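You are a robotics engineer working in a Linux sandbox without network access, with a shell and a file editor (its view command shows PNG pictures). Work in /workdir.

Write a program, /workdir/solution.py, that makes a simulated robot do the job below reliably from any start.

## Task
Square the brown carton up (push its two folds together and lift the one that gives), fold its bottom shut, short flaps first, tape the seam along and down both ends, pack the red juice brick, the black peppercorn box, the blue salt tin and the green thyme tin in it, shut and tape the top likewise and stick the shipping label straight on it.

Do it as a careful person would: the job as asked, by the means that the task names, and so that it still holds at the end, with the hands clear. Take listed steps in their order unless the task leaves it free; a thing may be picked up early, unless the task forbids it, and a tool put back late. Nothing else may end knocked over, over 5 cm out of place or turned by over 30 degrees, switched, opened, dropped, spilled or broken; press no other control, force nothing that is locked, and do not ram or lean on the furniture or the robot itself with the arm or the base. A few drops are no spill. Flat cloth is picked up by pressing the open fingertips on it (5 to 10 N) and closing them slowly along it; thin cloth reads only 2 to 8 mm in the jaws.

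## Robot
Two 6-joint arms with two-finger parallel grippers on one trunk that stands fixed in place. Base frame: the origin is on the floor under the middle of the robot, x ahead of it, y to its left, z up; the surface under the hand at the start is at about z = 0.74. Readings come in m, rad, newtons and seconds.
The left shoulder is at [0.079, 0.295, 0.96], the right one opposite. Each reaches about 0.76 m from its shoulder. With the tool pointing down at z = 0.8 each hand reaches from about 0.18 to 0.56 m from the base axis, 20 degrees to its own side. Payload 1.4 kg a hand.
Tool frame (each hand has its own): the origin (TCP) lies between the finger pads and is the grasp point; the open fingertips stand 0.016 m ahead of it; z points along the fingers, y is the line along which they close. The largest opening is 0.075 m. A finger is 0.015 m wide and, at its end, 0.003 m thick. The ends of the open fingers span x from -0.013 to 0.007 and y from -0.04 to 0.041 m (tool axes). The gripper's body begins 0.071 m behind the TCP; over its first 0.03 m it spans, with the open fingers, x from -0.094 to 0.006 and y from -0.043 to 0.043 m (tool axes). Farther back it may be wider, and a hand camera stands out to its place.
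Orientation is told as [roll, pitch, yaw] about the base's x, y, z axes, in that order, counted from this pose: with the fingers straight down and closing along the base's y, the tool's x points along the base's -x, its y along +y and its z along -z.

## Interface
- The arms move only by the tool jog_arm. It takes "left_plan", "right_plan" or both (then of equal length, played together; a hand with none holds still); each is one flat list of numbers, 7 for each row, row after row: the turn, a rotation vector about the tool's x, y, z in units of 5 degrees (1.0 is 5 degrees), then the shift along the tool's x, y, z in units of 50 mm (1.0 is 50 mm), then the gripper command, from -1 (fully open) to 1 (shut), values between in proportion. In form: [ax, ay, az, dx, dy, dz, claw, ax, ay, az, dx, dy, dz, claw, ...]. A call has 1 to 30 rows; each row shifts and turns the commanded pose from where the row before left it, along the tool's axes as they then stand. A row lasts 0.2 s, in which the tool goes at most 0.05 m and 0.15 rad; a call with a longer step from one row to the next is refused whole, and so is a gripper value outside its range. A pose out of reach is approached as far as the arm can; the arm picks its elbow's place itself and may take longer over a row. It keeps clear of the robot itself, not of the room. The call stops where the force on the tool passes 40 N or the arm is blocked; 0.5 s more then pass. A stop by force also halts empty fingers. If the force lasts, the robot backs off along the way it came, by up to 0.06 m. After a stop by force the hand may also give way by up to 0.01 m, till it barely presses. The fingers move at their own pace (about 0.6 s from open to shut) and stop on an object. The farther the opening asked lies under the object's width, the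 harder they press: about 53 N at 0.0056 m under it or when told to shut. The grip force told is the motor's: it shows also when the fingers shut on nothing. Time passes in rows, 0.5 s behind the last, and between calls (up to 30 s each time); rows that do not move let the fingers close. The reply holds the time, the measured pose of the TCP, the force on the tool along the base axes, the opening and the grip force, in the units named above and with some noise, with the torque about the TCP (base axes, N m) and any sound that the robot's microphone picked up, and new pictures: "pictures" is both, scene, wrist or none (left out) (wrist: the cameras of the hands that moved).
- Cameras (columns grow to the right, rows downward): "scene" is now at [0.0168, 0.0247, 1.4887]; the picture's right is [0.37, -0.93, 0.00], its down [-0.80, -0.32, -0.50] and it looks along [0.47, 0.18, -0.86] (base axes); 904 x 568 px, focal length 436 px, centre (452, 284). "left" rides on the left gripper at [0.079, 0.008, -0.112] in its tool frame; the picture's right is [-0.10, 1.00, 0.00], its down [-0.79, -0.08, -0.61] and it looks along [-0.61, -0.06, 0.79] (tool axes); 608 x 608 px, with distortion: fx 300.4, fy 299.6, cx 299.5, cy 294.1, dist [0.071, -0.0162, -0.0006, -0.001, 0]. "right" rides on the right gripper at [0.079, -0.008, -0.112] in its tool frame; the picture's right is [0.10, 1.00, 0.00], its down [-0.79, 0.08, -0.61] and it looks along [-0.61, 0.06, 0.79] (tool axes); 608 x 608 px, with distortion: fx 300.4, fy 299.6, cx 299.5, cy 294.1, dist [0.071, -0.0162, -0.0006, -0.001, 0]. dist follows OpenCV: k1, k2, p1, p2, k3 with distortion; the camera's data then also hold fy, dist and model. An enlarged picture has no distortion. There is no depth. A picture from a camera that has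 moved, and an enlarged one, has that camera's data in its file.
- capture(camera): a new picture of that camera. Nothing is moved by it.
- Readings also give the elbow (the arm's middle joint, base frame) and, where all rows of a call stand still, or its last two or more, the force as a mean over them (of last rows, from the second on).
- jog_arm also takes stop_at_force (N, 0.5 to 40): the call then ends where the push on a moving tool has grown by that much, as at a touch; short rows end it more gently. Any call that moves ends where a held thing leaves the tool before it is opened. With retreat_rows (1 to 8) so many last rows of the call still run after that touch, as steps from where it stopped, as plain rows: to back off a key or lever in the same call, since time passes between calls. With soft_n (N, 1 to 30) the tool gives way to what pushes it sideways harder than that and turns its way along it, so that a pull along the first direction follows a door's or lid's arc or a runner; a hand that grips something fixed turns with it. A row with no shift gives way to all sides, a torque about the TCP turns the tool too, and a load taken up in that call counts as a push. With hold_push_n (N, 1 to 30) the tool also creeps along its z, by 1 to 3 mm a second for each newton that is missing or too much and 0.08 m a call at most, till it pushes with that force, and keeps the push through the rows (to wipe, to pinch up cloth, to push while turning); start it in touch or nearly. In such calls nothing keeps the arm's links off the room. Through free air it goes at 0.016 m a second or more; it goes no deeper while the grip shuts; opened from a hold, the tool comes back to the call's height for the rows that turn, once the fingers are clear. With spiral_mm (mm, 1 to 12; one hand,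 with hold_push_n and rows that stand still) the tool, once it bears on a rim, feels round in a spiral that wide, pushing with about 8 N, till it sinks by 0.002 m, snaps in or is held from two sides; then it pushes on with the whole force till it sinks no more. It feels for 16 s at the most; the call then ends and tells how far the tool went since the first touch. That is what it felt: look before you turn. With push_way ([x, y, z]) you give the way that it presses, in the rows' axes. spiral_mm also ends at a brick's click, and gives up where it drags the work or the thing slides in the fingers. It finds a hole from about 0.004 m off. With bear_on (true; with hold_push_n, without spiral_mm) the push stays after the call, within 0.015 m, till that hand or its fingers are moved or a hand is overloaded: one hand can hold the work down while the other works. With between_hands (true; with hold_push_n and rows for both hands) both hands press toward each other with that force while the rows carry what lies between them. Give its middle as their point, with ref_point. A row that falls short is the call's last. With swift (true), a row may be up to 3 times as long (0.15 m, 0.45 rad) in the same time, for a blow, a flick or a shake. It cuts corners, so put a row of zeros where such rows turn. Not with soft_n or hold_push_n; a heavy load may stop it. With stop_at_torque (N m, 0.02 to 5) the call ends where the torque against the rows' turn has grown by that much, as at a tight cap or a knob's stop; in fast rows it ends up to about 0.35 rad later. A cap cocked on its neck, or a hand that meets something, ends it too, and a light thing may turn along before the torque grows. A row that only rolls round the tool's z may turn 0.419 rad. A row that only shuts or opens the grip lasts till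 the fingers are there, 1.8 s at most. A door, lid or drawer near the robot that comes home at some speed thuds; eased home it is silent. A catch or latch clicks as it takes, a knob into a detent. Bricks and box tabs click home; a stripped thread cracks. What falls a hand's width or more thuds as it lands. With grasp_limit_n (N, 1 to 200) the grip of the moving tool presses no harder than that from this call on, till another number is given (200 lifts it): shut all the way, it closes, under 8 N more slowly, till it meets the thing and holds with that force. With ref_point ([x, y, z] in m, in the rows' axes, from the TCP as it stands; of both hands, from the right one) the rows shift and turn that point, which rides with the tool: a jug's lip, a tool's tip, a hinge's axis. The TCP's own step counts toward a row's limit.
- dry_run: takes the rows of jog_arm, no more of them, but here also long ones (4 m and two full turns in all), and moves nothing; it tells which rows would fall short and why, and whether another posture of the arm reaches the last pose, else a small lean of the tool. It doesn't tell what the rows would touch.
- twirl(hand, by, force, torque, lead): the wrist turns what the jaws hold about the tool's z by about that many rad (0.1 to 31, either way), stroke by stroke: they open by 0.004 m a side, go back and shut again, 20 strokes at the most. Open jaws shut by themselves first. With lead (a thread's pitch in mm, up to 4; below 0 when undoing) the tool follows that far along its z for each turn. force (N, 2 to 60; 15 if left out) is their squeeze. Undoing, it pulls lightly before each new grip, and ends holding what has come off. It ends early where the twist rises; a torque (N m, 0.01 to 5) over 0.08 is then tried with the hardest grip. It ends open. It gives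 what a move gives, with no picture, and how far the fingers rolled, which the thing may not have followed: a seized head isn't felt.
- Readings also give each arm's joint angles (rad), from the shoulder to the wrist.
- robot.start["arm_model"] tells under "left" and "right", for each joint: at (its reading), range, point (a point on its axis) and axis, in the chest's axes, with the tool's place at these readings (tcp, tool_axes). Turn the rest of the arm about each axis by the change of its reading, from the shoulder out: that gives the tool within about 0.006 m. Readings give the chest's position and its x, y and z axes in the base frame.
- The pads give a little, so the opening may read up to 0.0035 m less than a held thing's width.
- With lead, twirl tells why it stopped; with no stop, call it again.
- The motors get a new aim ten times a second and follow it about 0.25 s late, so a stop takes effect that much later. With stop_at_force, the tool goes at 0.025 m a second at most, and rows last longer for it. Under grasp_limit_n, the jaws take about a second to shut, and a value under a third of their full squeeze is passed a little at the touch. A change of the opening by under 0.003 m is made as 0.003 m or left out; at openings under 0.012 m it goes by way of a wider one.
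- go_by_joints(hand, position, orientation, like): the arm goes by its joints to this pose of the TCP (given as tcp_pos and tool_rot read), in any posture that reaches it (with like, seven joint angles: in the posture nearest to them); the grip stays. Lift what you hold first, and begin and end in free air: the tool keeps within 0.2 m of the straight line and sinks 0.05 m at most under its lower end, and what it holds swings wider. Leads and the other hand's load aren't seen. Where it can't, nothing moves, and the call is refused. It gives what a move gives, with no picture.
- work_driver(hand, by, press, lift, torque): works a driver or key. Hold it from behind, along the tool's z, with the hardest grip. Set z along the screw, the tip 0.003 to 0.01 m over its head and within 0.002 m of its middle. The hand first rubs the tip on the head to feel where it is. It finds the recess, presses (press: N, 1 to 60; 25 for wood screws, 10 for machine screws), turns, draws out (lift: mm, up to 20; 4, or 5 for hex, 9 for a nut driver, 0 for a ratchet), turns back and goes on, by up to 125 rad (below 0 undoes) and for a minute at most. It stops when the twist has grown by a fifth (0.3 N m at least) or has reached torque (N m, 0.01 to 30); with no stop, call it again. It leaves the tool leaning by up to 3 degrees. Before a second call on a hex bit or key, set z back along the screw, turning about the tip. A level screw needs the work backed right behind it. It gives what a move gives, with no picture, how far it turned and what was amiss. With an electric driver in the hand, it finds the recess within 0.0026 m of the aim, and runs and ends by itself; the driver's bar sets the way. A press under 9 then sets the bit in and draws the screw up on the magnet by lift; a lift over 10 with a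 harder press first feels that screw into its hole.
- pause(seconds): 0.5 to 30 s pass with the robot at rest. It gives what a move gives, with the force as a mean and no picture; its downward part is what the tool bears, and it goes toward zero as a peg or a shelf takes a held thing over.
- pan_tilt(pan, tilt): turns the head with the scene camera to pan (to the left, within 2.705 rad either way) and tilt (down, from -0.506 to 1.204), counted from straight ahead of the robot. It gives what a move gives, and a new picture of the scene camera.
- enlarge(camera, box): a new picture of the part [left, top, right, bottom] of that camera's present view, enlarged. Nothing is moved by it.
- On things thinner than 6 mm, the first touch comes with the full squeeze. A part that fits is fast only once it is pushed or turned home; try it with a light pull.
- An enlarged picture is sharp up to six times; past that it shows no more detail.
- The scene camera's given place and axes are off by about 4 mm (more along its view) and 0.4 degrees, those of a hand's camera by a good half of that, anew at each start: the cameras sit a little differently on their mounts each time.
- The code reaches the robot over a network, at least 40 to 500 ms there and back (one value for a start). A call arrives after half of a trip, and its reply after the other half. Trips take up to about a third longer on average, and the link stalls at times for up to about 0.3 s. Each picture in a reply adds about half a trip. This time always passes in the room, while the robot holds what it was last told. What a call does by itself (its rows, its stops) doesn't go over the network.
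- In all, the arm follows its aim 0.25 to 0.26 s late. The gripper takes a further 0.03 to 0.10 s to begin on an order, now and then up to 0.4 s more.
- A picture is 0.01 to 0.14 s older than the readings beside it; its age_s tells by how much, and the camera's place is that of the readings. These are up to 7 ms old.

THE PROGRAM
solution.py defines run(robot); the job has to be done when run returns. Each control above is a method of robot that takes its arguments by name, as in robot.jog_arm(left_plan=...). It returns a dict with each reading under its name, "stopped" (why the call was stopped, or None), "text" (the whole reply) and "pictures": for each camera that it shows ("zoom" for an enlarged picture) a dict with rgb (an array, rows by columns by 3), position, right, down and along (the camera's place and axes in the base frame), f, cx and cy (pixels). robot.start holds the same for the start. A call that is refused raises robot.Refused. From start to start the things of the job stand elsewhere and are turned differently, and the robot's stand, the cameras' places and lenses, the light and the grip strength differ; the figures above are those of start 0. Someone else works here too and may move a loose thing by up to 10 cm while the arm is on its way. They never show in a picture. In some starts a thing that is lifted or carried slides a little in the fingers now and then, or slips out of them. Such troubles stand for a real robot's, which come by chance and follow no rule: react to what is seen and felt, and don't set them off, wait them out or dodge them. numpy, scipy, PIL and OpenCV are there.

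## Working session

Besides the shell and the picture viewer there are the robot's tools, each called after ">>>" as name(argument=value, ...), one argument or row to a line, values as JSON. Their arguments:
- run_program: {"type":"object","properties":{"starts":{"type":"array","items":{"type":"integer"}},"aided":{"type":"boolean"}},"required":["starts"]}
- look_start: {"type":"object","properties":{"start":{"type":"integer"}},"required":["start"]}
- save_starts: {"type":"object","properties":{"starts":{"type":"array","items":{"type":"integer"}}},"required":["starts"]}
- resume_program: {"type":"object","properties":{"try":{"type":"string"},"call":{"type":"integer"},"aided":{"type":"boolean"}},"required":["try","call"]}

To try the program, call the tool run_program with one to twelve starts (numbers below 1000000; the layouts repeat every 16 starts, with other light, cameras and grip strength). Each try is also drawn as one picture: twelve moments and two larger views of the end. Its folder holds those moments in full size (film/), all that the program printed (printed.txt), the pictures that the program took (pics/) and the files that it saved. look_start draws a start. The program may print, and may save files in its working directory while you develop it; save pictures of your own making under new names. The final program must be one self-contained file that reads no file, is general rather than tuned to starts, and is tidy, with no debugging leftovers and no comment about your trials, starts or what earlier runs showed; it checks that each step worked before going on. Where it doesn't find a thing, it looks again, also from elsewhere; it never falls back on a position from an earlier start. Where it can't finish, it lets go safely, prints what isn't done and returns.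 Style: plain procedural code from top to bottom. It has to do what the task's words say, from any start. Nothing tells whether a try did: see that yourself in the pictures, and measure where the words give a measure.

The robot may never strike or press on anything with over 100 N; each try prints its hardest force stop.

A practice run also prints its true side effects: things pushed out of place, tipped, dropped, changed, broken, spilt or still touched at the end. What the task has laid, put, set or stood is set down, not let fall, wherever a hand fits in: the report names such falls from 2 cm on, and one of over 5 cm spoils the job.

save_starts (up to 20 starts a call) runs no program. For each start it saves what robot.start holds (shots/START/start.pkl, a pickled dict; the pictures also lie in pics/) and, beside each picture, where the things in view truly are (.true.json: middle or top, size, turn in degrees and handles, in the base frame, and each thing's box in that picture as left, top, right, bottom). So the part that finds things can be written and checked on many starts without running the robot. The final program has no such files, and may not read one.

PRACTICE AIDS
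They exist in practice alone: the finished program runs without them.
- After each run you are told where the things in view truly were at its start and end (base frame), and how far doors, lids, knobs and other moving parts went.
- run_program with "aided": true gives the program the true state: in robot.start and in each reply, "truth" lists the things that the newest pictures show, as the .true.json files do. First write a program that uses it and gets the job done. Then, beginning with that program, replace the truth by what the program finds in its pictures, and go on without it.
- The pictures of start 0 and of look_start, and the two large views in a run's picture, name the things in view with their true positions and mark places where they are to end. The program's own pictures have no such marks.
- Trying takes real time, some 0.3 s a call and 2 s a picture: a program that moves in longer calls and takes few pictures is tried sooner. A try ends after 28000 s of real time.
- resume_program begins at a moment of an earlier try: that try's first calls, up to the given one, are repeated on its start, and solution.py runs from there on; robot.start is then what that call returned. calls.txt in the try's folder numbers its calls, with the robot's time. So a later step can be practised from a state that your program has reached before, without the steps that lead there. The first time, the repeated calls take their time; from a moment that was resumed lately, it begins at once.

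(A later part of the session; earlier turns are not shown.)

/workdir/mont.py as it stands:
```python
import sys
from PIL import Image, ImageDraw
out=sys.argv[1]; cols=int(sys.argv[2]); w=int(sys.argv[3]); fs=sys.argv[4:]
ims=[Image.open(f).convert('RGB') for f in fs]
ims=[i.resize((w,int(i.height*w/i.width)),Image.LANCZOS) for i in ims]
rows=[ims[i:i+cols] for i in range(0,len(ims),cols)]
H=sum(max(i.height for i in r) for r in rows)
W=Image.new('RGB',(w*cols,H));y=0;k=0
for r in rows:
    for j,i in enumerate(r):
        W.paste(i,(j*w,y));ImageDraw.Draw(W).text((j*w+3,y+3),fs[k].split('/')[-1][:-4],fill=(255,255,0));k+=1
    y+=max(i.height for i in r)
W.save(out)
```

```bash
cd /workdir && cat src/f_fold.py
```

```text
# ---- carrying the carton by a flap
def upper_end(K): return int(K[2, 2] > 0)
def carton_path(K, goal):
    """The carton's frames on its way between two places, lifted only if it is to be tipped, and a rating of the room that it has."""
    shape = S['skew'], S['flaps']
    tipped = norm(K[2, :3] - goal[2, :3]) > 0.5; swung = [shifted(goal, sway * goal[:3, 1]) for sway in (-0.04, 0.04) if tipped and abs(goal[2, 2]) > 0.7]
    path = [K] + [shifted(resting(between(K, goal, t), *shape), (0.02 if tipped else 0.002) * Z) for t in np.linspace(0, 1, 7)] + [goal]
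    return path, min([clearance(panels(T, *shape)) for T in path[2::2] + swung] + [inside(at(goal, CORNERS * V(0.065, 0.04, 0.03)))]) / 0.02
def landing(goal):
    """This frame for the carton, or one beside it that is wholly on the table if the carton is tipped on its way there."""
    tipped = norm(S['K'][2, :3] - goal[2, :3]) > 0.5
    return shifted(goal, tipped * max(0.005 - inside(at(goal, CORNERS * V(LENGTH, WIDTH, HEIGHT) / 2)), 0) * S['at']['table'][:3, 0])
def carry_ways(goal, end):
    """The best pinch of each hand on each flap of one end, for the carton's way to this frame."""
    K = S['K']; skew, flaps = S['skew'], S['flaps']; goal = landing(goal); boards = panels(np.eye(4), skew, flaps); path, room = carton_path(K, goal)
    frames = np.array([K] + path + [goal]); moving = stages([(T, skew, flaps) for T in frames])
    for k in range(4 + 4 * end, 8 + 4 * end):
        F, half = boards[k]
        def way(*how):
            T = pinch(half[0], *how); back = shifted(T, -0.05 * T[:3, 2])
            return F @ np.array([back] + [T] * len(path) + [back])
        options = ways(way, (1, -1), (45, 60, 30, 75, 15, 90, 0, 105, -15), (0, 0.025, 0.05), (1, -1))
        for hand in HANDS:
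            poses, rating = pick(hand, frames, options, 0.012, width=0.03, skip=['arm'], carton=moving[:k] + moving[k + 1:])
            yield poses, min(room, rating) - 0.1 * (flaps[end, k % 4] > -20 * D) - 0.3 * (flaps[end, k % 4] > 15 * D) - 5 * (flaps[end, k % 4] > 56 * D) - 0.4 * S['missed'].count(k), hand, k
def move_carton(goal, end):
    """Pinch a flap of one end, and carry the carton to this frame."""
    (near, grip, *way, down, off), _, hand, flap = best(max(carry_ways(goal, end), key=lambda w: w[1]))[0]
    P('  move', hand, np.round(goal[:3, 3], 3), round(heading(goal[:3, 0]) / D), round(_, 2))  # dev
    S['missed'].append(flap); pinch_flap(hand, near, grip); S['missed'] = []; go(hand, *way); feel_flap(hand); go(hand, down, speed=0.05); servo(hand, down, limit=5); jaws(hand, 0.03)
    loc(np.eye(4), 'down')  # dev
    set_carton(landing(goal), S['skew'], S['flaps']); go(hand, off, speed=0.06)
def bring(goal, slack=1):
    """Bring the standing carton into this frame, unless it is there within so many times the usual."""
    def there(k=1): return S['K'][2, 2] * goal[2, 2] > 0.7 and norm((S['K'] - goal)[:3, 3]) < 0.02 * k and norm((S['K'] - goal)[:3, 0]) < 7 * D * k
    if not there(slack): persist(lambda: move_carton(goal, upper_end(goal)), lambda: measure(4, 6) and there(), 4)
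def work(step, done, strict=False):
    """Do a step on the standing carton, which is first brought back to its spot if it has drifted far, or if a try has failed."""
    tries = iter(((2, 0), (0.6, -0.7), (1, -0.7), (1, -0.7)))
    def placed_step():
        slack, least = next(tries)
        if S['flaps'][upper_end(S['K'])].min() < 56 * D: attempt(bring, S['spot'], slack)
        S['least'] = least; step()
    persist(placed_step, done, 4, strict)
def standing(x, y, turn, end):
    """The frame of the carton standing with this end up."""
    return resting(frame(rz(turn) @ rx(np.pi * (1 - end)), V(x, y, 1)), S['skew'], S['flaps'])
# ---- folding the flaps of the upper end
def hinge(K, i, way=1):
    """The frame at the middle of an upper flap's hinge: z up, and x inward, or outward for the other way."""
    T, half = panels(K, S['skew'])[i]
    return frame(rz(heading(-way * T[:3, 2])), T[:3, 3] + half[1] * Z)
def on_flap(angle, pitch, roll, camera, side, r, width):
    """The pose, in a hinge's frame, in which the outer finger's pad bears on the flap at this angle; the fingers lean inward by pitch, along the hinge by roll."""
    R = ry(-pitch * D) @ rx(roll * D) @ aim_axes(0, 0, camera * D)
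    return frame(R, r * V(np.sin(angle), 0, np.cos(angle)) + BOARD / 2 * V(-np.cos(angle), 0, np.sin(angle)) + side * Y + np.sign(R[0, 1]) * R[:, 1] * width / 2)
def sweep(hand, K, i, states, width, r, pitches, rolls, sides, other=None, away=V(-0.04, 0, 0.07), sense=1, room=0.008):
    """The best way for this hand's outer pad to follow an upper flap through these states of the flaps, and its rating."""
    angles = np.array([sense * f[upper_end(K), i] for f in states]); angles[0] -= 9 * D
    def way(pitch, roll, side, camera):
        T = [on_flap(a, p, roll, camera, side, r, width) for a, p in zip(angles, np.interp(angles, angles[[0, -1]], pitch))]
        return [shifted(T[0], V(-0.03, 0, 0.015))] + T + [shifted(T[-1], away)]
    moving = stages([(K, S['skew'], f) for f in [states[0], *states, states[-1]]])
    return pick(hand, hinge(K, i, sense), ways(way, pitches, rolls, sides, (90, -90)), room, width=width, touch=['carton'], tips=12, skip=['arm'] * (other is None), carton=moving,
                other=None if other is None else ik(OTHER[hand], other)[0])
def sides(K, flaps): return sorted(flaps, key=lambda i: -hinge(K, i)[1, 3])
def states(flaps, end, which, *rows): return [turned(flaps, end, dict(zip(which, np.array(row) * D))) for row in rows]
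def follow(K, jobs, steps, hold=None, sense=1):
    """Let each hand lead its flap through these states, harder while it lags; a job is the flap, the way, the jaws' opening and the force."""
    end = upper_end(K)
    for k, f in enumerate(steps):
        inward = {hand: hinge(K, i, sense)[:3, :3] @ V(np.cos(f[end, i]), 0, -sense * np.sin(f[end, i])) for hand, (i, *_) in jobs.items()}; more = dict.fromkeys(jobs, 0)
        for _ in range(4):
            aims = {}
            for hand, (i, W, width, force) in jobs.items():
                F = inward[hand] * (min(force, 1 + 2 * k) + more[hand]); aims[hand] = bear(hand, W[k + 1], F, -np.sign(W[k + 1][:3, 1] @ inward[hand]) * Y * width / 2)
                if hold is not None: aims[OTHER[hand]] = bear(OTHER[hand], hold, -F * V(1, 1, 0) - 7 * Z)
            play(aims, 0.07)
            loc(K, 'fold')  # dev
            lags = {hand: dot(W[k + 1][:3, 3] - tip(hand), inward[hand]) for hand, (_, W, *_) in jobs.items()}
            if max(lags.values()) < 0.012: break
            more = {hand: more[hand] + 3 * (lags[hand] > 0.012) for hand in jobs}
        if max(lags.values()) > 0.02: raise Failed('a flap is stuck')
def long_flaps(end, degrees): return some_flaps(end, (0, 2), degrees)
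def ends(K): return sorted((1, 3), key=lambda i: hinge(K, i)[0, 3])
ROLLS = (0, 15, -15, 30, -30, 45, -45)
# How a pinched short flap goes on under the outer finger from half shut: its angle, the fingers' pitch and their opening.
PRESSES = [[(angle, -54 + (last + 54) * part, width) for angle, part, width in ((64, 0.33, 0.018), (76, 0.67, 0.028), (88, 1, 0.035))] for last in (0, -15, -30)]
def crease_way(hand, K, flaps, i, other=None):
    """The best way for this hand to pinch an upper flap and turn it halfway in, and then to press a short flap down or to leave a long one."""
    end = upper_end(K); short = i % 2; first = [(a, -a, 0) for a in np.linspace(min(flaps[end, i] / D, 45), 54 if short else 58, 5 + 3 * (flaps[end, i] < -20 * D))]
    endings = PRESSES if short else [[(last, -last, 0)] for last in (74, 70, 66, 62)]
    def clear_of(T): return shifted(T, 0.042 * unit(unit(T[:3, 3] * V(1, 0, 1)) - T[:3, 2] / 2))
    def way(roll, side, camera, k):
        T = [on_flap(angle * D, pitch, roll, camera, side, 0.056, width) for angle, pitch, width in first + endings[k]]
        return [clear_of(T[0])] + T + [shifted(T[-1], V(-0.02, 0, 0.075)) if short else clear_of(T[-1])]
    moving = stages([(K, S['skew'], turned(flaps, end, {i: angle * D})) for angle, *_ in [first[0], *first, *endings[0], [42 if short else 66]]])
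    rolls, sides = (ROLLS + (60, -60), (0, 0.02, -0.02, 0.04, -0.04)) if short else ((70, -70, 65, -65, 60, -60, 50, -50, 40, -40), (0.088, -0.088, 0.078, -0.078))
    poses, prices, which = ways(way, rolls, sides, (90, -90), range(len(endings))); options = poses, prices + (not short) * 0.0012 * (np.arange(len(poses)) % 4), which
    return pick(hand, hinge(K, i), options, 0.012, width=0.035 if short else 0.01, touch=['carton'], tips=12, skip=['arm'] * (other is None), other=other, carton=moving)
def pinch_flap(hand, near, grip, width=0.04): travel(hand, near, width); go(hand, grip, speed=0.06); servo(hand, grip, limit=4); grab_flap(hand)
def turn_flap(hand, i, way, lever):
    """Turn a pinched upper flap along this way, pressing the carton on the table so far inward of the hinge."""
    for T in way:
        point = at(inv(T), at(hinge(S['K'], i), lever, 0, 0)); force = min(7, 0.16 / np.abs(give(hand, ik(hand, T)[0], Z, point)).max())
        if attempt(push, hand, T, -force * Z, point=point): push(hand, T, -0.6 * force * Z, point=point)
        feel_flap(hand)
        loc(S['K'], 'turn')  # dev
def press_down(hand, T, forces, **kw):
    """Press the fingertips down to this pose, harder while they stay above it."""
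    for force in forces:
        push(hand, T, -force * Z, **kw)
        loc(S['K'], 'press')  # dev
        if tip(hand)[2] - T[2, 3] < 0.007: return
def set_flaps(angles): set_carton(S['K'], S['skew'], turned(S['flaps'], upper_end(S['K']), {i: a * D for i, a in angles.items()}))
def crease(i):
    """Fold a short upper flap in with one hand, and let it spring back to about half shut."""
    way, _, hand = best(max([(*crease_way(hand, S['K'], S['flaps'], i), hand) for hand in HANDS], key=lambda w: w[1]))[0]
    pinch_flap(hand, *way[:2]); turn_flap(hand, i, way[2:-4], 0.04)
    for T, (_, _, width) in zip(way[-4:-1], PRESSES[0]): press_down(hand, T, (5, 8, 11), widths={hand: width})
    play({hand: bear(hand, way[-2:-5:-1])}, 0.08); go(hand, way[-1]); set_flaps({i: 45})
def pressing_way(K, i, r, steps, L):
    """The right hand's way over a long flap, onto it at r from its hinge, down with it and off it, through five states of the flaps and clear of these poses of the left hand."""
    angle = steps[0][upper_end(K), i]; on, flat = r * V(np.sin(angle), 0, np.cos(angle)) + 0.002 * Z, V(r, 0, 0.002)
    def way(side, lean, toward, camera): return [tool(lean, toward, camera, p + side * Y) for p in (on + 0.035 * Z, on, flat, flat, V(r - 0.02, 0, 0.07))]
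    options = ways(way, (0, 0.025, -0.025, 0.05, -0.05), (8, 18, 28), range(0, 360, 45), (0, 90, -90, 180)); options[1].reshape(5, 3, 8, 4)[:, 2, :, 3] += 0.005
    return pick('right', hinge(K, i), options, 0.012, width=0, touch=['carton'], other=ik('left', L)[0], carton=stages([(K, S['skew'], f) for f in steps]))
def long_flap_ways(K, flaps, i, other=None):
    """The left hand's way to turn a long flap halfway in, and the right hand's ways to press it flat and, before that, to hold the opposite one down if it is folded."""
    end = upper_end(K); k = (i + 2) % 4; now, opposite = flaps[end, [i, k]] / D
    L, rating = crease_way('left', K, turned(flaps, end, {k: 80 * D} if opposite > 20 else {}), i, other); yield L, rating
    last = np.arccos(unit(at(inv(hinge(K, i)), L[-2][:3, 3]) * V(1, 0, 1))[2]) / D
    yield pressing_way(K, i, 0.056, states(flaps, end, [i], [last], [last], [90], [90], [44]), L[-2:])
    if opposite > 20: yield pressing_way(K, k, 0.046, states(flaps, end, (i, k), (now, opposite), (now, opposite), (now, 90), (last, 90), (last, 60)), L[1:-1:2])
def press_on(R, force):
    travel('right', R[0], 0); servo('right', between(R[0], R[1], 0.6)); push('right', R[1], -force * Z)
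def press_off(R): play({'right': bear('right', R[[1, -1]], np.outer((-2, 0), Z))}, 0.06)
def fold_long_flap(i, L, R, opposite=None, leave=None):
    """Turn a long flap halfway in with the left hand; let the right hand leave the flaps that it holds, and press this one flat."""
    lever = 0.02 if S['flaps'][upper_end(S['K']), i] < -20 * D else 0.05; pinch_flap('left', *L[:2])
    if opposite is not None: press_on(opposite, 1); push('right', between(*opposite[1:3], 0.6), -5 * Z); press_down('right', opposite[2], (9, 12))
    turn_flap('left', i, L[2:-2], lever); set_flaps({i: 58})
    if leave is not None: go('right', leave)
    turn_flap('left', i, L[-2:-1], lever); set_flaps({i: 66})
    if opposite is not None: press_off(opposite)
    press_on(R, 6)
    loc(S['K'], 'both')  # dev
    push('left', L[-2], 0 * Z); jaws('left', 0.014); go('left', L[-1]); press_down('right', R[2], (13, 17, 21)); press_off(R); set_flaps({i: 44, 1: 87, 3: 87})
def locking_ways(K, flaps):
    """The right hand's way down with the far short flap, the left hand's with the near one, and the ways with the left long flap."""
    end = upper_end(K); near, far = ends(K); long = sides(K, (0, 2))[0]; a, b = flaps[end, [near, far]] / D
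    steps = states(flaps, end, (near, far), (a, b), (65, b + 3), (80, b + 10), (92, 68), (92, 82), (92, 92))
    way = np.sign(hinge(K, far)[:3, 1] @ hinge(K, long)[:3, 0]); later = states(steps[-1], end, [long], [20], [40], [60])
    R, rating = sweep('right', K, far, steps + later, 0.075, 0.067, [(p, 0) for p in (0, -15)], -way * V(20, 25, 15), way * V(0.034, 0.028), away=0.1 * Z, room=0.004); yield R, rating, steps
    yield sweep('left', K, near, steps, 0.03, 0.05, [(p, p) for p in (45, 55, 35)], ROLLS, way * V(0.012, 0.022), R[4:7])
    yield from long_flap_ways(K, steps[-1], long, ik('right', R[-2:])[0])
def lock_short_flaps():
    """Hold both short flaps down with the right hand's open fingers, and fold the left long flap over them."""
    K = S['K']; near, far = ends(K); (R, _, steps), (L, _), (turn, _), (press, _) = best(*locking_ways(K, S['flaps']))
    travel('right', R[0], 0.075); travel('left', L[0], 0.03); servo('right', R[1])
    follow(K, {'left': (near, L, 0.03, 5), 'right': (far, R, 0.075, 3)}, steps)
    push('right', R[-2], -4 * Z); go('left', L[-1]); set_carton(K, S['skew'], steps[-1])
    loc(K, 'held')  # dev
    fold_long_flap(sides(K, (0, 2))[0], turn, press, leave=R[-1])
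def folded(i, least=30):
    end = upper_end(S['K'])
    return measure(3, some_flaps(end, [i], 12)) and S['flaps'][end, i] > least * D
def shut_long_flaps():
    """Fold each long flap that still stands too steep to be caught for taping."""
    for i in sides(S['K'], (0, 2)):
        if S['flaps'][upper_end(S['K']), i] < 36 * D: work(lambda: fold_long_flap(i, *[way for way, _ in best(*long_flap_ways(S['K'], S['flaps'], i))]), lambda: folded(i, 36))
def shut_end():
    """Fold the upper end shut, short flaps first."""
    end = upper_end(S['K']); left = sides(S['K'], (0, 2))[0]
    for i in ends(S['K']): work(lambda: crease(i), lambda: folded(i))
    mark('creased%d' % end)  # dev
    work(lock_short_flaps, lambda: folded(left) and S['flaps'][end, [1, 3]].min() > 75 * D)
    mark('locked%d' % end)  # dev
    shut_long_flaps()
# ---- turning the carton over
def clasp(side, way, along):
    """A pose in the carton's frame with the open fingertips on a long wall; the fingers slant a little toward a heading in that wall."""
    z = V(np.cos(way * D), 0, np.sin(way * D)) * np.sin(14 * D) - side * np.cos(14 * D) * Y
    return frame(axes(z, side * Y), V(along, side * (WIDTH / 2 + BOARD + 0.001), 0.01))
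def tipping_ways(K, spot):
    """The carton's way from this frame to this place, and on over its far end; and each hand's best clasp for that, of which the left one need not turn along."""
    ahead = np.sign(K[0, 0]); square = frame(rz(heading(spot[:3, 0]) - heading(ahead * K[:3, 0])) @ K[:3, :3], V(*spot[:2, 3], K[2, 3]))
    path, room = carton_path(square, resting(square @ frame(ry(-ahead * 90 * D), 0 * Z), S['skew'], S['flaps'])); yield path[-1], room
    for hand, side in zip(HANDS, np.sign(K[1, 1]) * V(1, -1)):
        def way(toward, turns, off):
            T = clasp(side, toward, -0.03 * ahead); W = [frame((G if turns else square)[:3, :3] @ T[:3, :3], at(G, T[:3, 3])) for G in path]
            return [frame(W[0][:3, :3], at(K, T[:3, 3] + side * back * Y)) for back in (off, 0)] + W + [shifted(W[-1], side * off * square[:3, 1])]
        rated = [pick(hand, np.eye(4), ways(way, range(0, 360, 10), [turns], [off]), 0.012, width=0.04, skip=['arm', 'carton']) for turns, off in ((True, 0.03), (False, 0.02))[:1 + (hand == 'left')]]
        yield rated[0] if rated[0][1] > rated[-1][1] - 0.8 else (rated[-1][0], rated[-1][1] - 0.8)
def shove_carton(K, spot):
    """Push the carton along the table, to where both hands can get at its long walls."""
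    choices = [(axis, far, 2 * axis, hand) for far in (0.03, 0.05, 0.07, 0.09) for axis in (*K[:3, :2].T, *-K[:3, :2].T) for hand in HANDS]
    def rate(how):
        G = shifted(K, how[0] * how[1]); yield clearance(panels(G, S['skew'], S['flaps'])) / 0.02
        yield from (rating + 0.8 for _, rating in tipping_ways(G, spot))
        yield shoving_way('carton', *how)[1]
    shove('carton', *search(rate, choices, [3 * how[1] for how in choices])[0]); measure(1, 6)
def tip_over():
    """Take the carton between both hands by its long walls, and lay it on its far end."""
    places = list(itertools.product(np.arange(0.34, 0.52, 0.03), (0, 0.02, -0.02), V(0, 3, -3, 6, -6) * D))
    def rate(T): return (rating for _, rating in tipping_ways(S['K'], T))
    for shoves in range(3):
        spot, rating = make_room(rate, [place(*p) for p in places], [norm(V(x - 0.43, y)) + abs(t) / 2 for x, y, t in places])
        if rating > -0.5 or shoves == 2: break
        shove_carton(S['K'], place(0.37, 0, 0))
    (goal, _), (L, _), (R, _) = best(*tipping_ways(S['K'], spot))
    P('  tip', np.round(spot[:2, 3], 3), rating)  # dev
    def hold(k, force, speed=0.08):
        F = force * unit((L[k] - R[k])[:3, 3]); play({'left': bear('left', L[k], -F), 'right': bear('right', R[k], F)}, speed)
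        loc(np.eye(4), k)  # dev
    travel('left', L[0], 0 if np.allclose(L[0][:3, :3], L[-1][:3, :3]) else 0.04); travel('right', R[0], 0.04)
    for hand, W in zip(HANDS, (L, R)): servo(hand, between(W[0], W[1], 0.5))
    hold(1, 5, 0.03); hold(2, 6, 0.04); hold(2, 9)
    if abs(norm(tip('left') - tip('right')) - WIDTH - 2 * BOARD) > 0.015: raise Failed('the carton is not between the hands')
    for k in range(3, len(L) - 1): hold(k, 9)
    hold(-2, 0, 0.03); play({'left': bear('left', L[-1]), 'right': bear('right', R[-1])}, 0.06)
    set_carton(goal, S['skew'], S['flaps'])
```

```bash
cd /workdir && sed -n 2585,2603p runs/119_start152/log.txt | cut -c1-220
```

```text
#1250 t=2605.4 r p=[ 0.5083 -0.063   1.0458] F=[ 1.7  1.1 -8.5] o=0.0218
  roller [-0.05   0.001  0.006] [-0.05  -0.     0.007] 3 [-0. -0. -8.] [-0.1  0.9 -7.9] L [ 0.077  0.005 -0.005] []
   T  ([0.471, 0.025, 0.795], -28.0, 90) btf:90 fbf:90 ftf:90 lbf:90 ltf:90 lw:90 rbf:90 rtf:90 rw:90
#1251 t=2607.1 l p=[ 0.3682 -0.0109  0.851 ] F=[ 1.2 -0.8 -0.9] o=0.0439
#1252 t=2608.9 l p=[ 0.3535 -0.0035  0.9051] F=[0.2 0.1 2. ] o=0.0439
#1253 t=2612.8 l p=[0.2246 0.3539 1.214 ] F=[ 1.2 -0.5 -0.6] o=0.0439
  track 0.86 [0.    0.001 0.   ] 0.0
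  == tracked front wall err [-1.  1. -0.] K [ 0.436 -0.043  0.795] long axis 152.5 skew 89.6 [[90, 90, 90, 90], [90, 90, 90, 90]]
   T  ([0.471, 0.025, 0.795], -28.0, 90) btf:89 fbf:90 ftf:90 lbf:90 ltf:90 lw:90 rbf:90 rtf:90 rw:90
#1255 t=2615.2 r p=[ 0.4922 -0.0537  1.0469] F=[ 0.1  0.3 -6.9] o=0.0218
  roller [-0.036 -0.001  0.007] [-0.037  0.     0.006] 4 [ 0.7  0.  -6. ] [ 0.4  1.3 -5.8] L [ 0.37  -0.255  0.363] []
   T  ([0.471, 0.025, 0.795], -28.0, 90) btf:53 fbf:90 ftf:90 lbf:90 ltf:90 lw:90 rbf:90 rtf:90 rw:90
#1256 t=2616.9 r p=[ 0.4633 -0.0393  1.0473] F=[ 0.4  0.8 -6.7] o=0.0218 heard: snap
  roller [-0.02   0.001  0.006] [-0.022  0.     0.007] 10 [ 0.7  0.3 -6. ] [ 0.2  0.3 -6.3] L [ 0.37  -0.255  0.363] ['heard: snap']
   T  ([0.471, 0.025, 0.795], -28.0, 90) btf:53 fbf:90 ftf:90 lbf:90 ltf:90 lw:90 rbf:90 rtf:90 rw:90
  track 0.78 [-0. -0.  0.] 0.1
  == tracked front wall err [-0.  1. -0.] K [ 0.436 -0.043  0.795] long axis 152.6 skew 89.6 [[90, 90, 90, 90], [90, 90, 90, 90]]
   T  ([0.471, 0.025, 0.795], -28.0, 90) btf:53 fbf:90 ftf:90 lbf:90 ltf:90 lw:90 rbf:90 rtf:90 rw:90
TROUBLE the tape has torn
```

```bash
cd /workdir && cat > x60.py <<'E'
import sys,re,glob
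for d in sorted(sum([glob.glob('runs/%s_start*'%r) for r in sys.argv[1:]],[])):
    try: L=open(d+'/log.txt').read().split('\n')
    except: continue
    out=None
    for l in L:
        if 'gun lifted off' in l: g=re.sub(r'array|\s+|\.','',l.split('off')[1].split('F')[0]); out=[]; 
        if l.startswith('  roller') and out is not None:
            m=re.findall(r'\[([^\]]*)\]',l); p=[float(x) for x in m[0].split()]; 
            out.append((p,'rip' in l,'snap' in l))
        if out and (l.startswith('  tape shows') or l.startswith('TROUBLE')):
            wall=[p for p,_,_ in out if p[0]<-0.1 and -0.045<p[2]<-0.02]; top=[p for p,_,_ in out if -0.08<p[0]<-0.04]
            print(d[5:],g,'wall',wall[-1] if wall else None,'top',top[-1] if top else None,'rips',[int(1000*(p[2] if p[0]<-0.1 else p[0]+0.3)) for p,r,_ in out if r and p[0]<-0.04],l[:24] if 'TROU' in l else ''); out=None
E
python x60.py 119 118 117 | cut -c1-200
```

```text
117_start100 (([-1,3,1]),-1,1) wall [-0.109, 0.001, -0.025] top [-0.05, 0.0, 0.008] rips [-49, -37, -17, 214, 229, 244] 
117_start100 (([1,2,-0]),0,1) wall [-0.109, 0.0, -0.024] top [-0.047, 0.002, 0.009] rips [-51, -35, -16, 214, 225, 241] 
117_start101 (([-3,1,-1]),0,0) wall [-0.113, 0.001, -0.025] top [-0.053, 0.001, 0.008] rips [-48, -39, -19, 211, 222, 241] 
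117_start101 (([-3,1,-0]),0,0) wall [-0.111, 0.0, -0.022] top [-0.041, -0.002, 0.009] rips [-50, -35, -18, 211, 220, 235, 259] 
117_start102 (([-1,0,-4]),0,5) wall [-0.111, -0.002, -0.021] top [-0.052, 0.0, 0.008] rips [-52, -40, -13, 211, 222, 249] 
117_start102 (([-3,1,-1]),-1,1) wall [-0.111, -0.001, -0.024] top [-0.041, -0.002, 0.006] rips [-53, -41, -16, 215, 228, 242, 259] 
117_start96 (([-3,2,-2]),-1,2) wall [-0.113, -0.0, -0.023] top [-0.054, 0.0, 0.006] rips [-47, -41, -15, 209, 221, 236] 
117_start97 (([-2,-3,1]),0,1) wall [-0.11, 0.001, -0.024] top [-0.051, 0.001, 0.006] rips [-53, -43, -18, 214, 229, 246] 
117_start97 (([-3,-2,-1]),0,1) wall [-0.111, 0.0, -0.021] top [-0.041, 0.001, 0.005] rips [-51, -41, -21, 217, 247, 259] 
117_start99 (([1,3,-2]),1,3) wall [-0.112, 0.001, -0.027] top [-0.052, -0.0, 0.01] rips [-51, -38, -18, 211, 224, 240] 
117_start99 (([2,3,0]),0,1) wall [-0.111, -0.001, -0.025] top [-0.053, -0.001, 0.008] rips [-48, -37, -18, 212, 224, 249] 
118_start103 (([-2,-1,1]),0,0) wall [-0.116, 0.0, -0.021] top [-0.042, -0.001, 0.006] rips [-51, -43, -21, 208, 221, 237, 258] 
118_start103 (([-2,-1,0]),-1,0) wall [-0.115, 0.0, -0.022] top [-0.041, -0.002, 0.005] rips [-50, -41, -22, 210, 225, 240, 259] 
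118_start106 (([-2,-4,1]),0,0) wall [-0.112, 0.0, -0.029] top [-0.054, 0.001, 0.007] rips [-51, -35, -20, 212, 226, 241] 
118_start106 (([-2,-3,-1]),0,1) wall [-0.112, -0.001, -0.021] top [-0.053, 0.001, 0.006] rips [-48, -41, -21, 211, 224, 240] 
118_start107 (([-1,1,1]),-1,0) wall [-0.111, 0.0, -0.021] top [-0.052, 0.001, 0.01] rips [-50, -38, -13, 211, 226, 241] 
118_start107 (([-2,0,-4]),-1,1) wall [-0.112, -0.001, -0.026] top [-0.052, 0.001, 0.008] rips [-49, -39, -20, 213, 225, 240] 
118_start114 (([-5,1,-0]),0,0) wall [-0.108, -0.0, -0.022] top [-0.046, 0.0, 0.003] rips [-49, -39, -22, 218, 237, 254] 
118_start114 (([-8,1,-1]),-1,0) wall [-0.109, -0.002, -0.023] top [-0.048, 0.001, 0.002] rips [-50, -40, -28, 220, 252] TROUBLE stopped in row 5
118_start120 (([-2,-0,1]),-1,1) wall [-0.11, -0.0, -0.029] top [-0.052, -0.0, 0.006] rips [-51, -42, -20, 213, 228, 244] 
118_start121 (([-1,-2,0]),1,0) wall [-0.11, 0.0, -0.027] top [-0.053, -0.001, 0.004] rips [-51, -44, -20, 214, 229, 243] 
118_start121 (([-1,-1,0]),0,0) wall [-0.11, -0.001, -0.021] top [-0.053, 0.002, 0.004] rips [-52, -41, -21, 216, 232, 248] 
118_start130 (([-7,-2,0]),-1,0) wall [-0.113, 0.001, -0.026] top [-0.041, -0.004, 0.004] rips [-51, -45, -26, 213, 227, 240, 259] 
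118_start130 (([-5,-1,-0]),-1,0) wall [-0.113, 0.0, -0.022] top [-0.041, -0.001, 0.004] rips [-53, -46, -26, 213, 226, 242, 259] 
118_start137 (([-3,0,1]),0,1) wall [-0.112, -0.0, -0.023] top [-0.056, 0.001, 0.006] rips [-50, -37, -14, 214, 229, 245] 
118_start137 (([-3,-1,0]),0,1) wall [-0.11, -0.001, -0.027] top [-0.052, 0.0, 0.008] rips [-49, -40, -19, 212, 223, 249] 
118_start98 (([-5,-2,-1]),0,1) wall [-0.111, -0.0, -0.028] top [-0.053, 0.001, 0.004] rips [-51, -39, -20, 214, 229, 244] 
118_start98 (([-4,-2,-0]),0,0) wall [-0.111, 0.0, -0.023] top [-0.041, -0.001, 0.005] rips [-52, -39, -23, 216, 230, 246, 259] TROUBLE the roller has r
118_start98 (([-5,-1,-1]),0,0) wall [-0.111, -0.0, -0.021] top [-0.053, -0.0, 0.003] rips [-53, -43, -21, 217, 234, 246] TROUBLE the roller has r
118_start98 (([-4,-1,-1]),0,0) wall [-0.111, 0.0, -0.023] top [-0.041, -0.004, 0.004] rips [-54, -41, -23, 217, 231, 245, 259] TROUBLE the roller has r
118_start98 (([-5,-1,-1]),-1,0) wall [-0.111, -0.001, -0.024] top [-0.041, -0.003, 0.004] rips [-53, -42, -24, 215, 230, 243, 259] TROUBLE the roller has r
119_start140 (([-2,-0,-2]),0,1) wall [-0.111, 0.001, -0.022] top [-0.05, 0.001, 0.008] rips [-49, -39, -16, 211, 225, 241] 
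119_start140 (([-2,0,-2]),0,1) wall [-0.112, 0.001, -0.027] top [-0.052, 0.003, 0.007] rips [-50, -38, -19, 214, 224, 240] 
119_start141 (([-6,-1,-1]),-1,1) wall [-0.108, 0.001, -0.022] top [-0.05, 0.001, 0.006] rips [-49, -41, -14, 219, 249] 
119_start141 (([-7,-2,-2]),0,1) wall [-0.109, 0.0, -0.025] top [-0.05, -0.0, 0.006] rips [-48, -41, -17, 215, 230, 244] 
119_start142 (([-2,0,1]),0,2) wall [-0.112, 0.0, -0.022] top [-0.053, 0.0, 0.007] rips [-51, -37, -13, 208, 221, 248] 
119_start142 (([-3,0,-1]),0,1) wall [-0.112, -0.0, -0.022] top [-0.053, 0.001, 0.006] rips [-52, -36, -14, 210, 224, 242] 
119_start143 (([-5,-2,0]),-1,0) wall [-0.112, 0.001, -0.027] top [-0.055, 0.0, 0.007] rips [-51, -37, -19, 211, 225, 242] 
119_start143 (([-5,-1,0]),0,1) wall [-0.112, 0.001, -0.024] top [-0.054, -0.0, 0.006] rips [-50, -36, -17, 212, 241, 248] 
119_start146 (([-2,-0,0]),0,1) wall [-0.111, -0.0, -0.022] top [-0.051, 0.001, 0.0] rips [-52, -44, -22, 216, 234] 
119_start146 (([-1,-1,0]),0,1) wall [-0.111, 0.001, -0.025] top [-0.05, 0.001, 0.0] rips [-51, -43, -25, 219, 237, 250] 
119_start152 (([-2,3,-4]),0,7) wall [-0.112, 0.0, -0.021] top [-0.055, 0.004, 0.009] rips [-53, -36, -21, 209, 220, 235] 
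119_start152 (([-4,3,-5]),0,8) wall [-0.112, 0.001, -0.023] top [-0.05, 0.001, 0.006] rips [-52] TROUBLE the tape has tor
119_start152 (([-3,3,-6]),0,8) wall [-0.112, 0.002, -0.023] top None rips [-55] TROUBLE the tape does no
119_start153 (([-3,-2,1]),-1,0) wall [-0.112, 0.001, -0.027] top [-0.054, 0.001, 0.008] rips [-50, -40, -19, 211, 226, 245] 
119_start169 (([-1,-1,-0]),0,0) wall [-0.108, 0.0, -0.024] top [-0.048, 0.001, 0.005] rips [-51, -41, -19, 215, 229, 244] 
119_start169 (([-2,-1,-1]),-1,0) wall [-0.108, 0.0, -0.022] top [-0.051, -0.0, 0.003] rips [-51, -39, -22, 212, 221, 243] 
119_start184 (([-3,0,-1]),0,1) wall [-0.111, -0.0, -0.025] top [-0.052, 0.001, 0.006] rips [-49, -38, -17, 212, 225, 241] 
119_start184 (([-2,-1,1]),-1,1) wall [-0.112, 0.0, -0.027] top [-0.041, -0.001, 0.007] rips [-51, -36, -20, 210, 220, 246, 259] 
```

```bash
cd /workdir && grep -v chose runs/119_start185/log.txt | grep -n -i "gun\|BEGIN\|drawn" | cut -c1-170 | head -40; python mont.py m.png 3 520 runs/119_start185/pics/108_right.png runs/119_start185/pics/112_right.png $(ls runs/119_start185/pics/*_right.png | awk -F/ '$4>"113"' | head -1)
```

```text
1:BEGIN finding the things 0 0
49:  hunt gun 0.26
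50:  hunt gun 0
51:  hunt gun 0
53:  hunt gun 0.25
54:  hunt gun 0
55:  hunt gun 0
60:  hunt gun 0.91
61:  at gun  [-0.144 -0.414  0.769] 145 err [-160   70    0] -179.7
71:BEGIN making room 105 173
72:STEP draw_gun 105 173
76:  at gun 0.00 [-0.144 -0.414  0.769] 145 err [-160   70    0] -179.7
79:  at gun 0.45 [-0.146 -0.41   0.769] 145 err [-162   74    0] -179.7
80:  hunt gun 0
81:  hunt gun 0
82:  hunt gun 0
83:  hunt gun 0
84:  hunt gun 0
85:  hunt gun 0
90:  hunt gun 0.77
91:  at gun  [ 0.02  -0.485  0.769] -34 err [ 4 -1  0] 0.9
92:  at gun 0.00 [ 0.02  -0.485  0.769] -34 err [ 4 -1  0] 0.9
95:  at gun 0.85 [ 0.02  -0.484  0.769] -33 err [4 0 0] 1.8
96:STEP draw_gun 132 247
102:   T drawn ([0.251, -0.18, 0.742], -135.0, 0) 
105:   T drawn ([0.251, -0.18, 0.742], -135.0, 0) 
107:   T drawn ([0.251, -0.18, 0.742], -135.0, 0) 
109:   T drawn ([0.251, -0.18, 0.742], -135.0, 0) 
114:  at gun 0.00 [-0.005 -0.528  0.769] -33 err [5 0 0] 1.8
117:  at gun 0.84 [-0.006 -0.53   0.769] -34 err [ 4 -2  0] 0.6
505:  gun spot [ 0.006 -0.582] -155 -0.46 ready 1.0
506:STEP carry_gun 362 685
509:  at gun 0.77 [-0.006 -0.528  0.769] -35 err [4 0 0] 0.1
517:   gun lifted off (array([-1., -2., -5.]), 0, 1) F [-1.5  1.6  2.3] o 0.0217
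526:  at gun 0.00 [ 0.006 -0.582  0.769] -155 err [ 18  29 -12] -11.5
529:  at gun 0.24 [-0.003 -0.6    0.769] -145 err [  9  11 -12] -2.2
530:  hunt gun 0
531:  hunt gun 0
532:  hunt gun 0
533:  hunt gun 0
```

View /workdir/m.png

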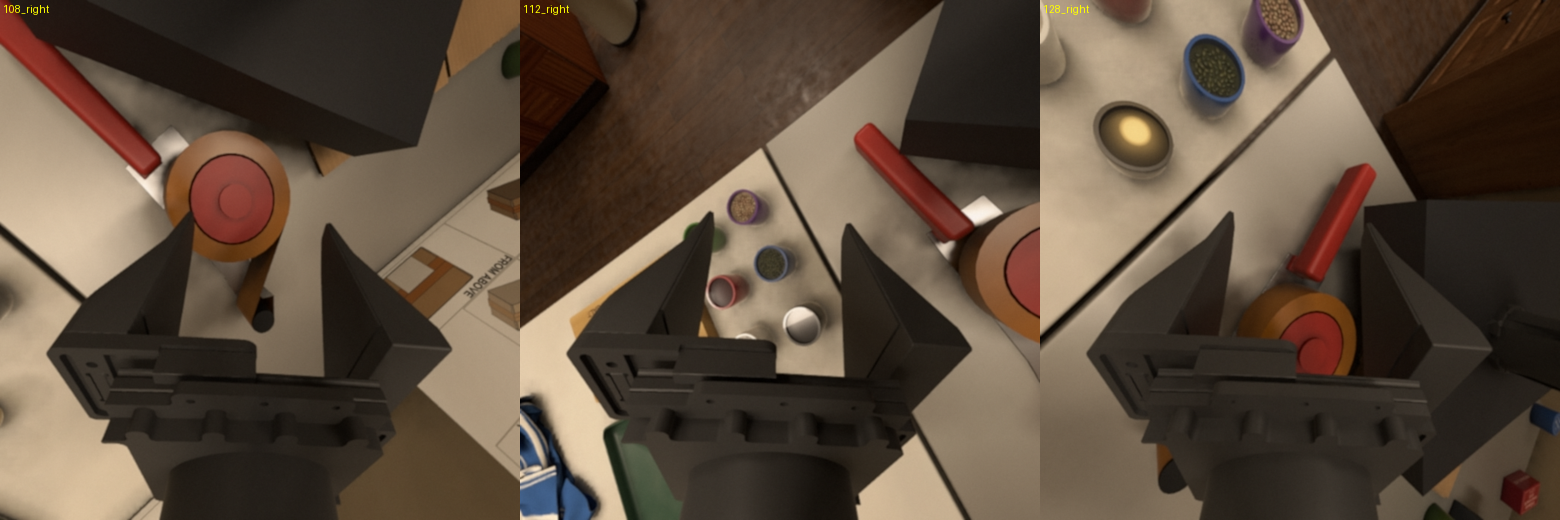

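```bash
cd /workdir && cat o.py; cat mock.py | head -60; ls runs/119_start185/pics | sed -n 150,330p | grep png | tr '\n' ' ' | cut -c1-900; sed -n 49,62p runs/119_start185/log.txt | cut -c1-150
```

```text
# offline helper: from o import *; load('082_start10','surveyed'); p=pic(file)
import json,glob,time,sys,pickle,re
for f in sorted(glob.glob('src/*.py')): exec(compile(open(f).read(),f,'exec'),globals())
def P(*a): print(*a)
def load(run,name):
    s,t=pickle.loads(pickle.load(open(sorted(glob.glob('runs/'+run+'*'))[0]+'/marks.pkl','rb'))[name]);S.update(s);TR.clear();TR.update(t)
def joints(h): return S['aim'][h]
def pic(f):
    p=json.load(open(f[:-4]+'.json'));p={k:(np.array(v) if isinstance(v,list) else v) for k,v in p.items()};p['rgb']=cv2.imread(f)[:,:,::-1].copy();p=picture(p)
    if 'zoom' in f or 'scene' in f: p['T']=p['T']@nudge(S.get('head',np.zeros(6)))
    return p
def zoom_of(d,n):
    calls=[int(l.split()[0]) for l in open(d+'/calls.txt') if 'enlarge' in l];files=sorted(glob.glob(d+'/pics/*_zoom.png'),key=lambda f:int(f.split('/')[-1].split('_')[0]))
    return files[max(k for k,c in enumerate(calls) if c<=n)]
def put(n,x,y,t): set_thing(n,frame(rz(t*D),V(x,y,TABLE+(KINDS[n][1] if n in KINDS else ITEMS[n][2]/2))))
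def layout(lay,loose=False):
    load('107_start81','s1'); S.update(apart=0.005,quiet=True,missed=[]); S['fix']={h:np.zeros(24) for h in HANDS}
    if lay in '89': put('table',0.346,-0.337,-45); put('label',0.496,-0.141,-45); put('leaflet',0.392,-0.467,-45); put('gun',0.02,-0.485,-34); C=place(0.251,-0.18,-45*D)
    else: put('table',0.452,-0.377,-45); put('label',0.627,-0.218,-38); put('leaflet',0.477,-0.514,-45); put('gun',0.162,-0.557,-44); C=place(0.368,-0.245,-76*D)
    set_carton(lying(C,2*D),2*D,np.zeros((2,4)))
    if not loose:
        for n in ('gun',*ITEMS): S['things'].pop(n); S['at'].pop(n)
def opening(h): return S['width'][h]
def scene(f):
    p=json.load(open(f[:-4]+'.json'));p={k:(np.array(v) if isinstance(v,list) else v) for k,v in p.items()};p['rgb']=cv2.imread(f)[:,:,::-1].copy()
    return view('scene',p)
# mock.py run mark [last]: run the job from a mark with a perfect robot and no pictures
import sys,pickle,glob,re,time,numpy as np
from scipy.spatial.transform import Rotation as Rot
src=''.join(open(f).read() for f in sorted(glob.glob('src/*.py')))
src=re.sub(r"(?m)^( +)if (?!min\(r\[1\]).*: raise Failed\(.*$",r'\1pass',src)
G={'__name__':'sol'};exec(compile(src,'sol','exec'),G);S=G['S'];open('/tmp/mock_src.py','w').write(src)
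s,t=pickle.loads(pickle.load(open(glob.glob('runs/'+sys.argv[1]+'*')[0]+'/marks.pkl','rb'))[sys.argv[2]]);S.update(s);S['taped']=s['taped'] if np.ndim(s.get('taped')) else np.array([s['step']>5,s['step']>9]);G['TR'].update(t)
for k,v in dict(apart=0.005,missed=[],busy=[]).items(): S.setdefault(k,v)
import os
LAY=os.environ.get('LAY') or {'111_start82':'2'}.get(sys.argv[1])
def put(n,x,y,t): G['set_thing'](n,G['frame'](G['rz'](t*np.pi/180),np.array([x,y,S['at'][n][2,3]])))
if LAY=='2': put('leaflet',0.478,-0.514,-46)
if LAY=='8':
    for n,p in zip(G['ITEMS'],((0.416,-0.086,83),(0.529,-0.017,0),(0.366,-0.004,0),(0.42,0.149,-50))): put(n,*p)
V=len(sys.argv)>4;T0=[time.time()]
def P(*a):
    l=' '.join(map(str,a))
    if l.startswith('  chose'):
        if not V: return
    elif not re.match(('BEGIN|'*V+'TROUBLE|FAILED|UNREACH|DONE|  (opening|gun spot|move|tip|spot|item|shove|feeder|slot)'),l): return
    print(l.replace('np.float64','')[:170]+(' [%.0fs]'%(time.time()-T0[0]) if l[0] in 'BD' else ''),flush=True)
class Mock:
    class Refused(Exception): pass
    def __getattr__(self,n):
        def f(**kw):
            for h in ('left','right'):
                if h+'_plan' in kw:
                    rows=np.reshape(kw[h+'_plan'],(-1,7));assert np.linalg.norm(rows[:,:3],axis=1).max()*5*np.pi/180<=0.15 and np.linalg.norm(rows[:,3:6],axis=1).max()<=1,rows
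            return dict(S['last'],t=S['last']['t']+1)
        return f
S['last']={'left_joint angles':[],'right_joint angles':[],'t':0,'text':'','stopped':None,'left_tcp_pos':0,'left_opening':0.003,'right_opening':0.003};S['robot']=Mock()
G['TRUE']={h:S['aim'][h] for h in S['aim']}
def bear(hand,T,force=0,point=0): return list(G['ik'](hand,np.reshape(T,(-1,4,4)))[0])
def measure(skew=1,flaps=1,hands=G['HANDS']):
    G['park'](*hands);S.pop('before',None);return True
def roll(H,into,step,goal,tilt,hold):
    p=G['roller'](H);w=G['unit'](step);p=p+w*(goal-p@w);G['press_roller'](H,p,tilt(p),0*w,hold);S['heard']+='rip'*9
nop=lambda *a,**k:True
G.update(refine=lambda pics,c,b,T,*a:(T,1),P=P,joints=lambda h:S['aim'][h],bear=bear,measure=measure,roll=roll,**dict.fromkeys('locate check watch look close_up loc show gun lab mark label_lies report versus turn_head'.split(),nop),begin=nop,restore=lambda:S['step'],LAST=int(sys.argv[3]) if len(sys.argv)>3 else 99)
best0=G['best']
def best(*rated):
    r=[round(float(x[1]),1) for x in rated]
    if min(r)<0.5: print('   low',sys._getframe(1).f_code.co_name,r)
    return best0(*rated)
G['best']=best
G['opening']=lambda h:0.02
G.update(track=lambda:G['seam'](S['K']),land=lambda H,p,tilt,press,hold,aside=0:G['press_roller'](H,p,tilt,0*press,hold),tape_shows=nop,squared=nop,in_view=lambda *a:False)
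def is_packed(name):
    G['park']();S['at'].pop(name,None);S['things'].pop(name,None);S['things']['packed']=list(S['packed'].values());return name in S['packed']
G['is_packed']=is_packed
def mark(name): pickle.dump(pickle.dumps(({k:v for k,v in S.items() if k not in('robot','last')},{})),open('/tmp/mark_%s_%s.pkl'%(LAY or sys.argv[1],name),'wb'))
G['mark']=mark
if os.environ.get('FROM'): S.update(pickle.loads(pickle.load(open('/tmp/mark_%s_%s.pkl'%(LAY or sys.argv[1],os.environ['FROM']),'rb')))[0])
G['run'](S['robot'])
130_scene.png 131_zoom.png 132_zoom.png 133_zoom.png 134_scene.png 135_scene.png 136_scene.png 137_zoom.png 138_zoom.png 140_zoom.png 142_right.png 146_right.png 148_zoom.png 150_right.png 163_zoom.png 165_right.png 167_zoom.png 170_right.png 189_zoom.png 190_zoom.png 192_right.png 211_zoom.png 212_zoom.png 214_right.png 232_zoom.png 234_right.png 236_zoom.png 238_right.png 257_zoom.png 259_right.png 275_zoom.png 295_zoom.png 297_right.png 317_zoom.png 319_right.png 345_zoom.png 347_right.png 349_scene.png 350_zoom.png 370_zoom.png 372_right.png 374_scene.png 375_zoom.png 393_zoom.png 395_right.png 398_scene.png 399_zoom.png 401_right.png 418_zoom.png 420_right.png 422_scene.png 423_zoom.png 424_zoom.png 425_zoom.png 426_scene.png 427_scene.png 428_scene.png 429_zoom.png 430_zoom.png 431_zoom.png 433_right.png 436_right.png 440_left.png 444_right.png 447_right.png 450_right.png 453_right
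  hunt gun 0.26
  hunt gun 0
  hunt gun 0
#85 t=135.3 l p=[0.2391 0.3276 1.2095] F=[-0.7 -0.   0.3] o=0.0750
  hunt gun 0.25
  hunt gun 0
  hunt gun 0
#92 t=157.1 r p=[ 0.047  -0.5083  0.871 ] F=[ 0.8  1.8 -1.7] o=0.0750
#94 t=161.0 r p=[ 0.3145 -0.3763  1.1439] F=[-0.5 -0.4  1.2] o=0.0750
#95 t=168.7 r p=[-0.1219 -0.5156  0.9042] F=[-2.3  2.5 -2.1] o=0.0750
#97 t=173.2 r p=[ 0.3129 -0.3791  1.1435] F=[-0.2  0.6  1.2] o=0.0750
  hunt gun 0.91
  at gun  [-0.144 -0.414  0.769] 145 err [-160   70    0] -179.7
  hunt red juice brick 0.98
```

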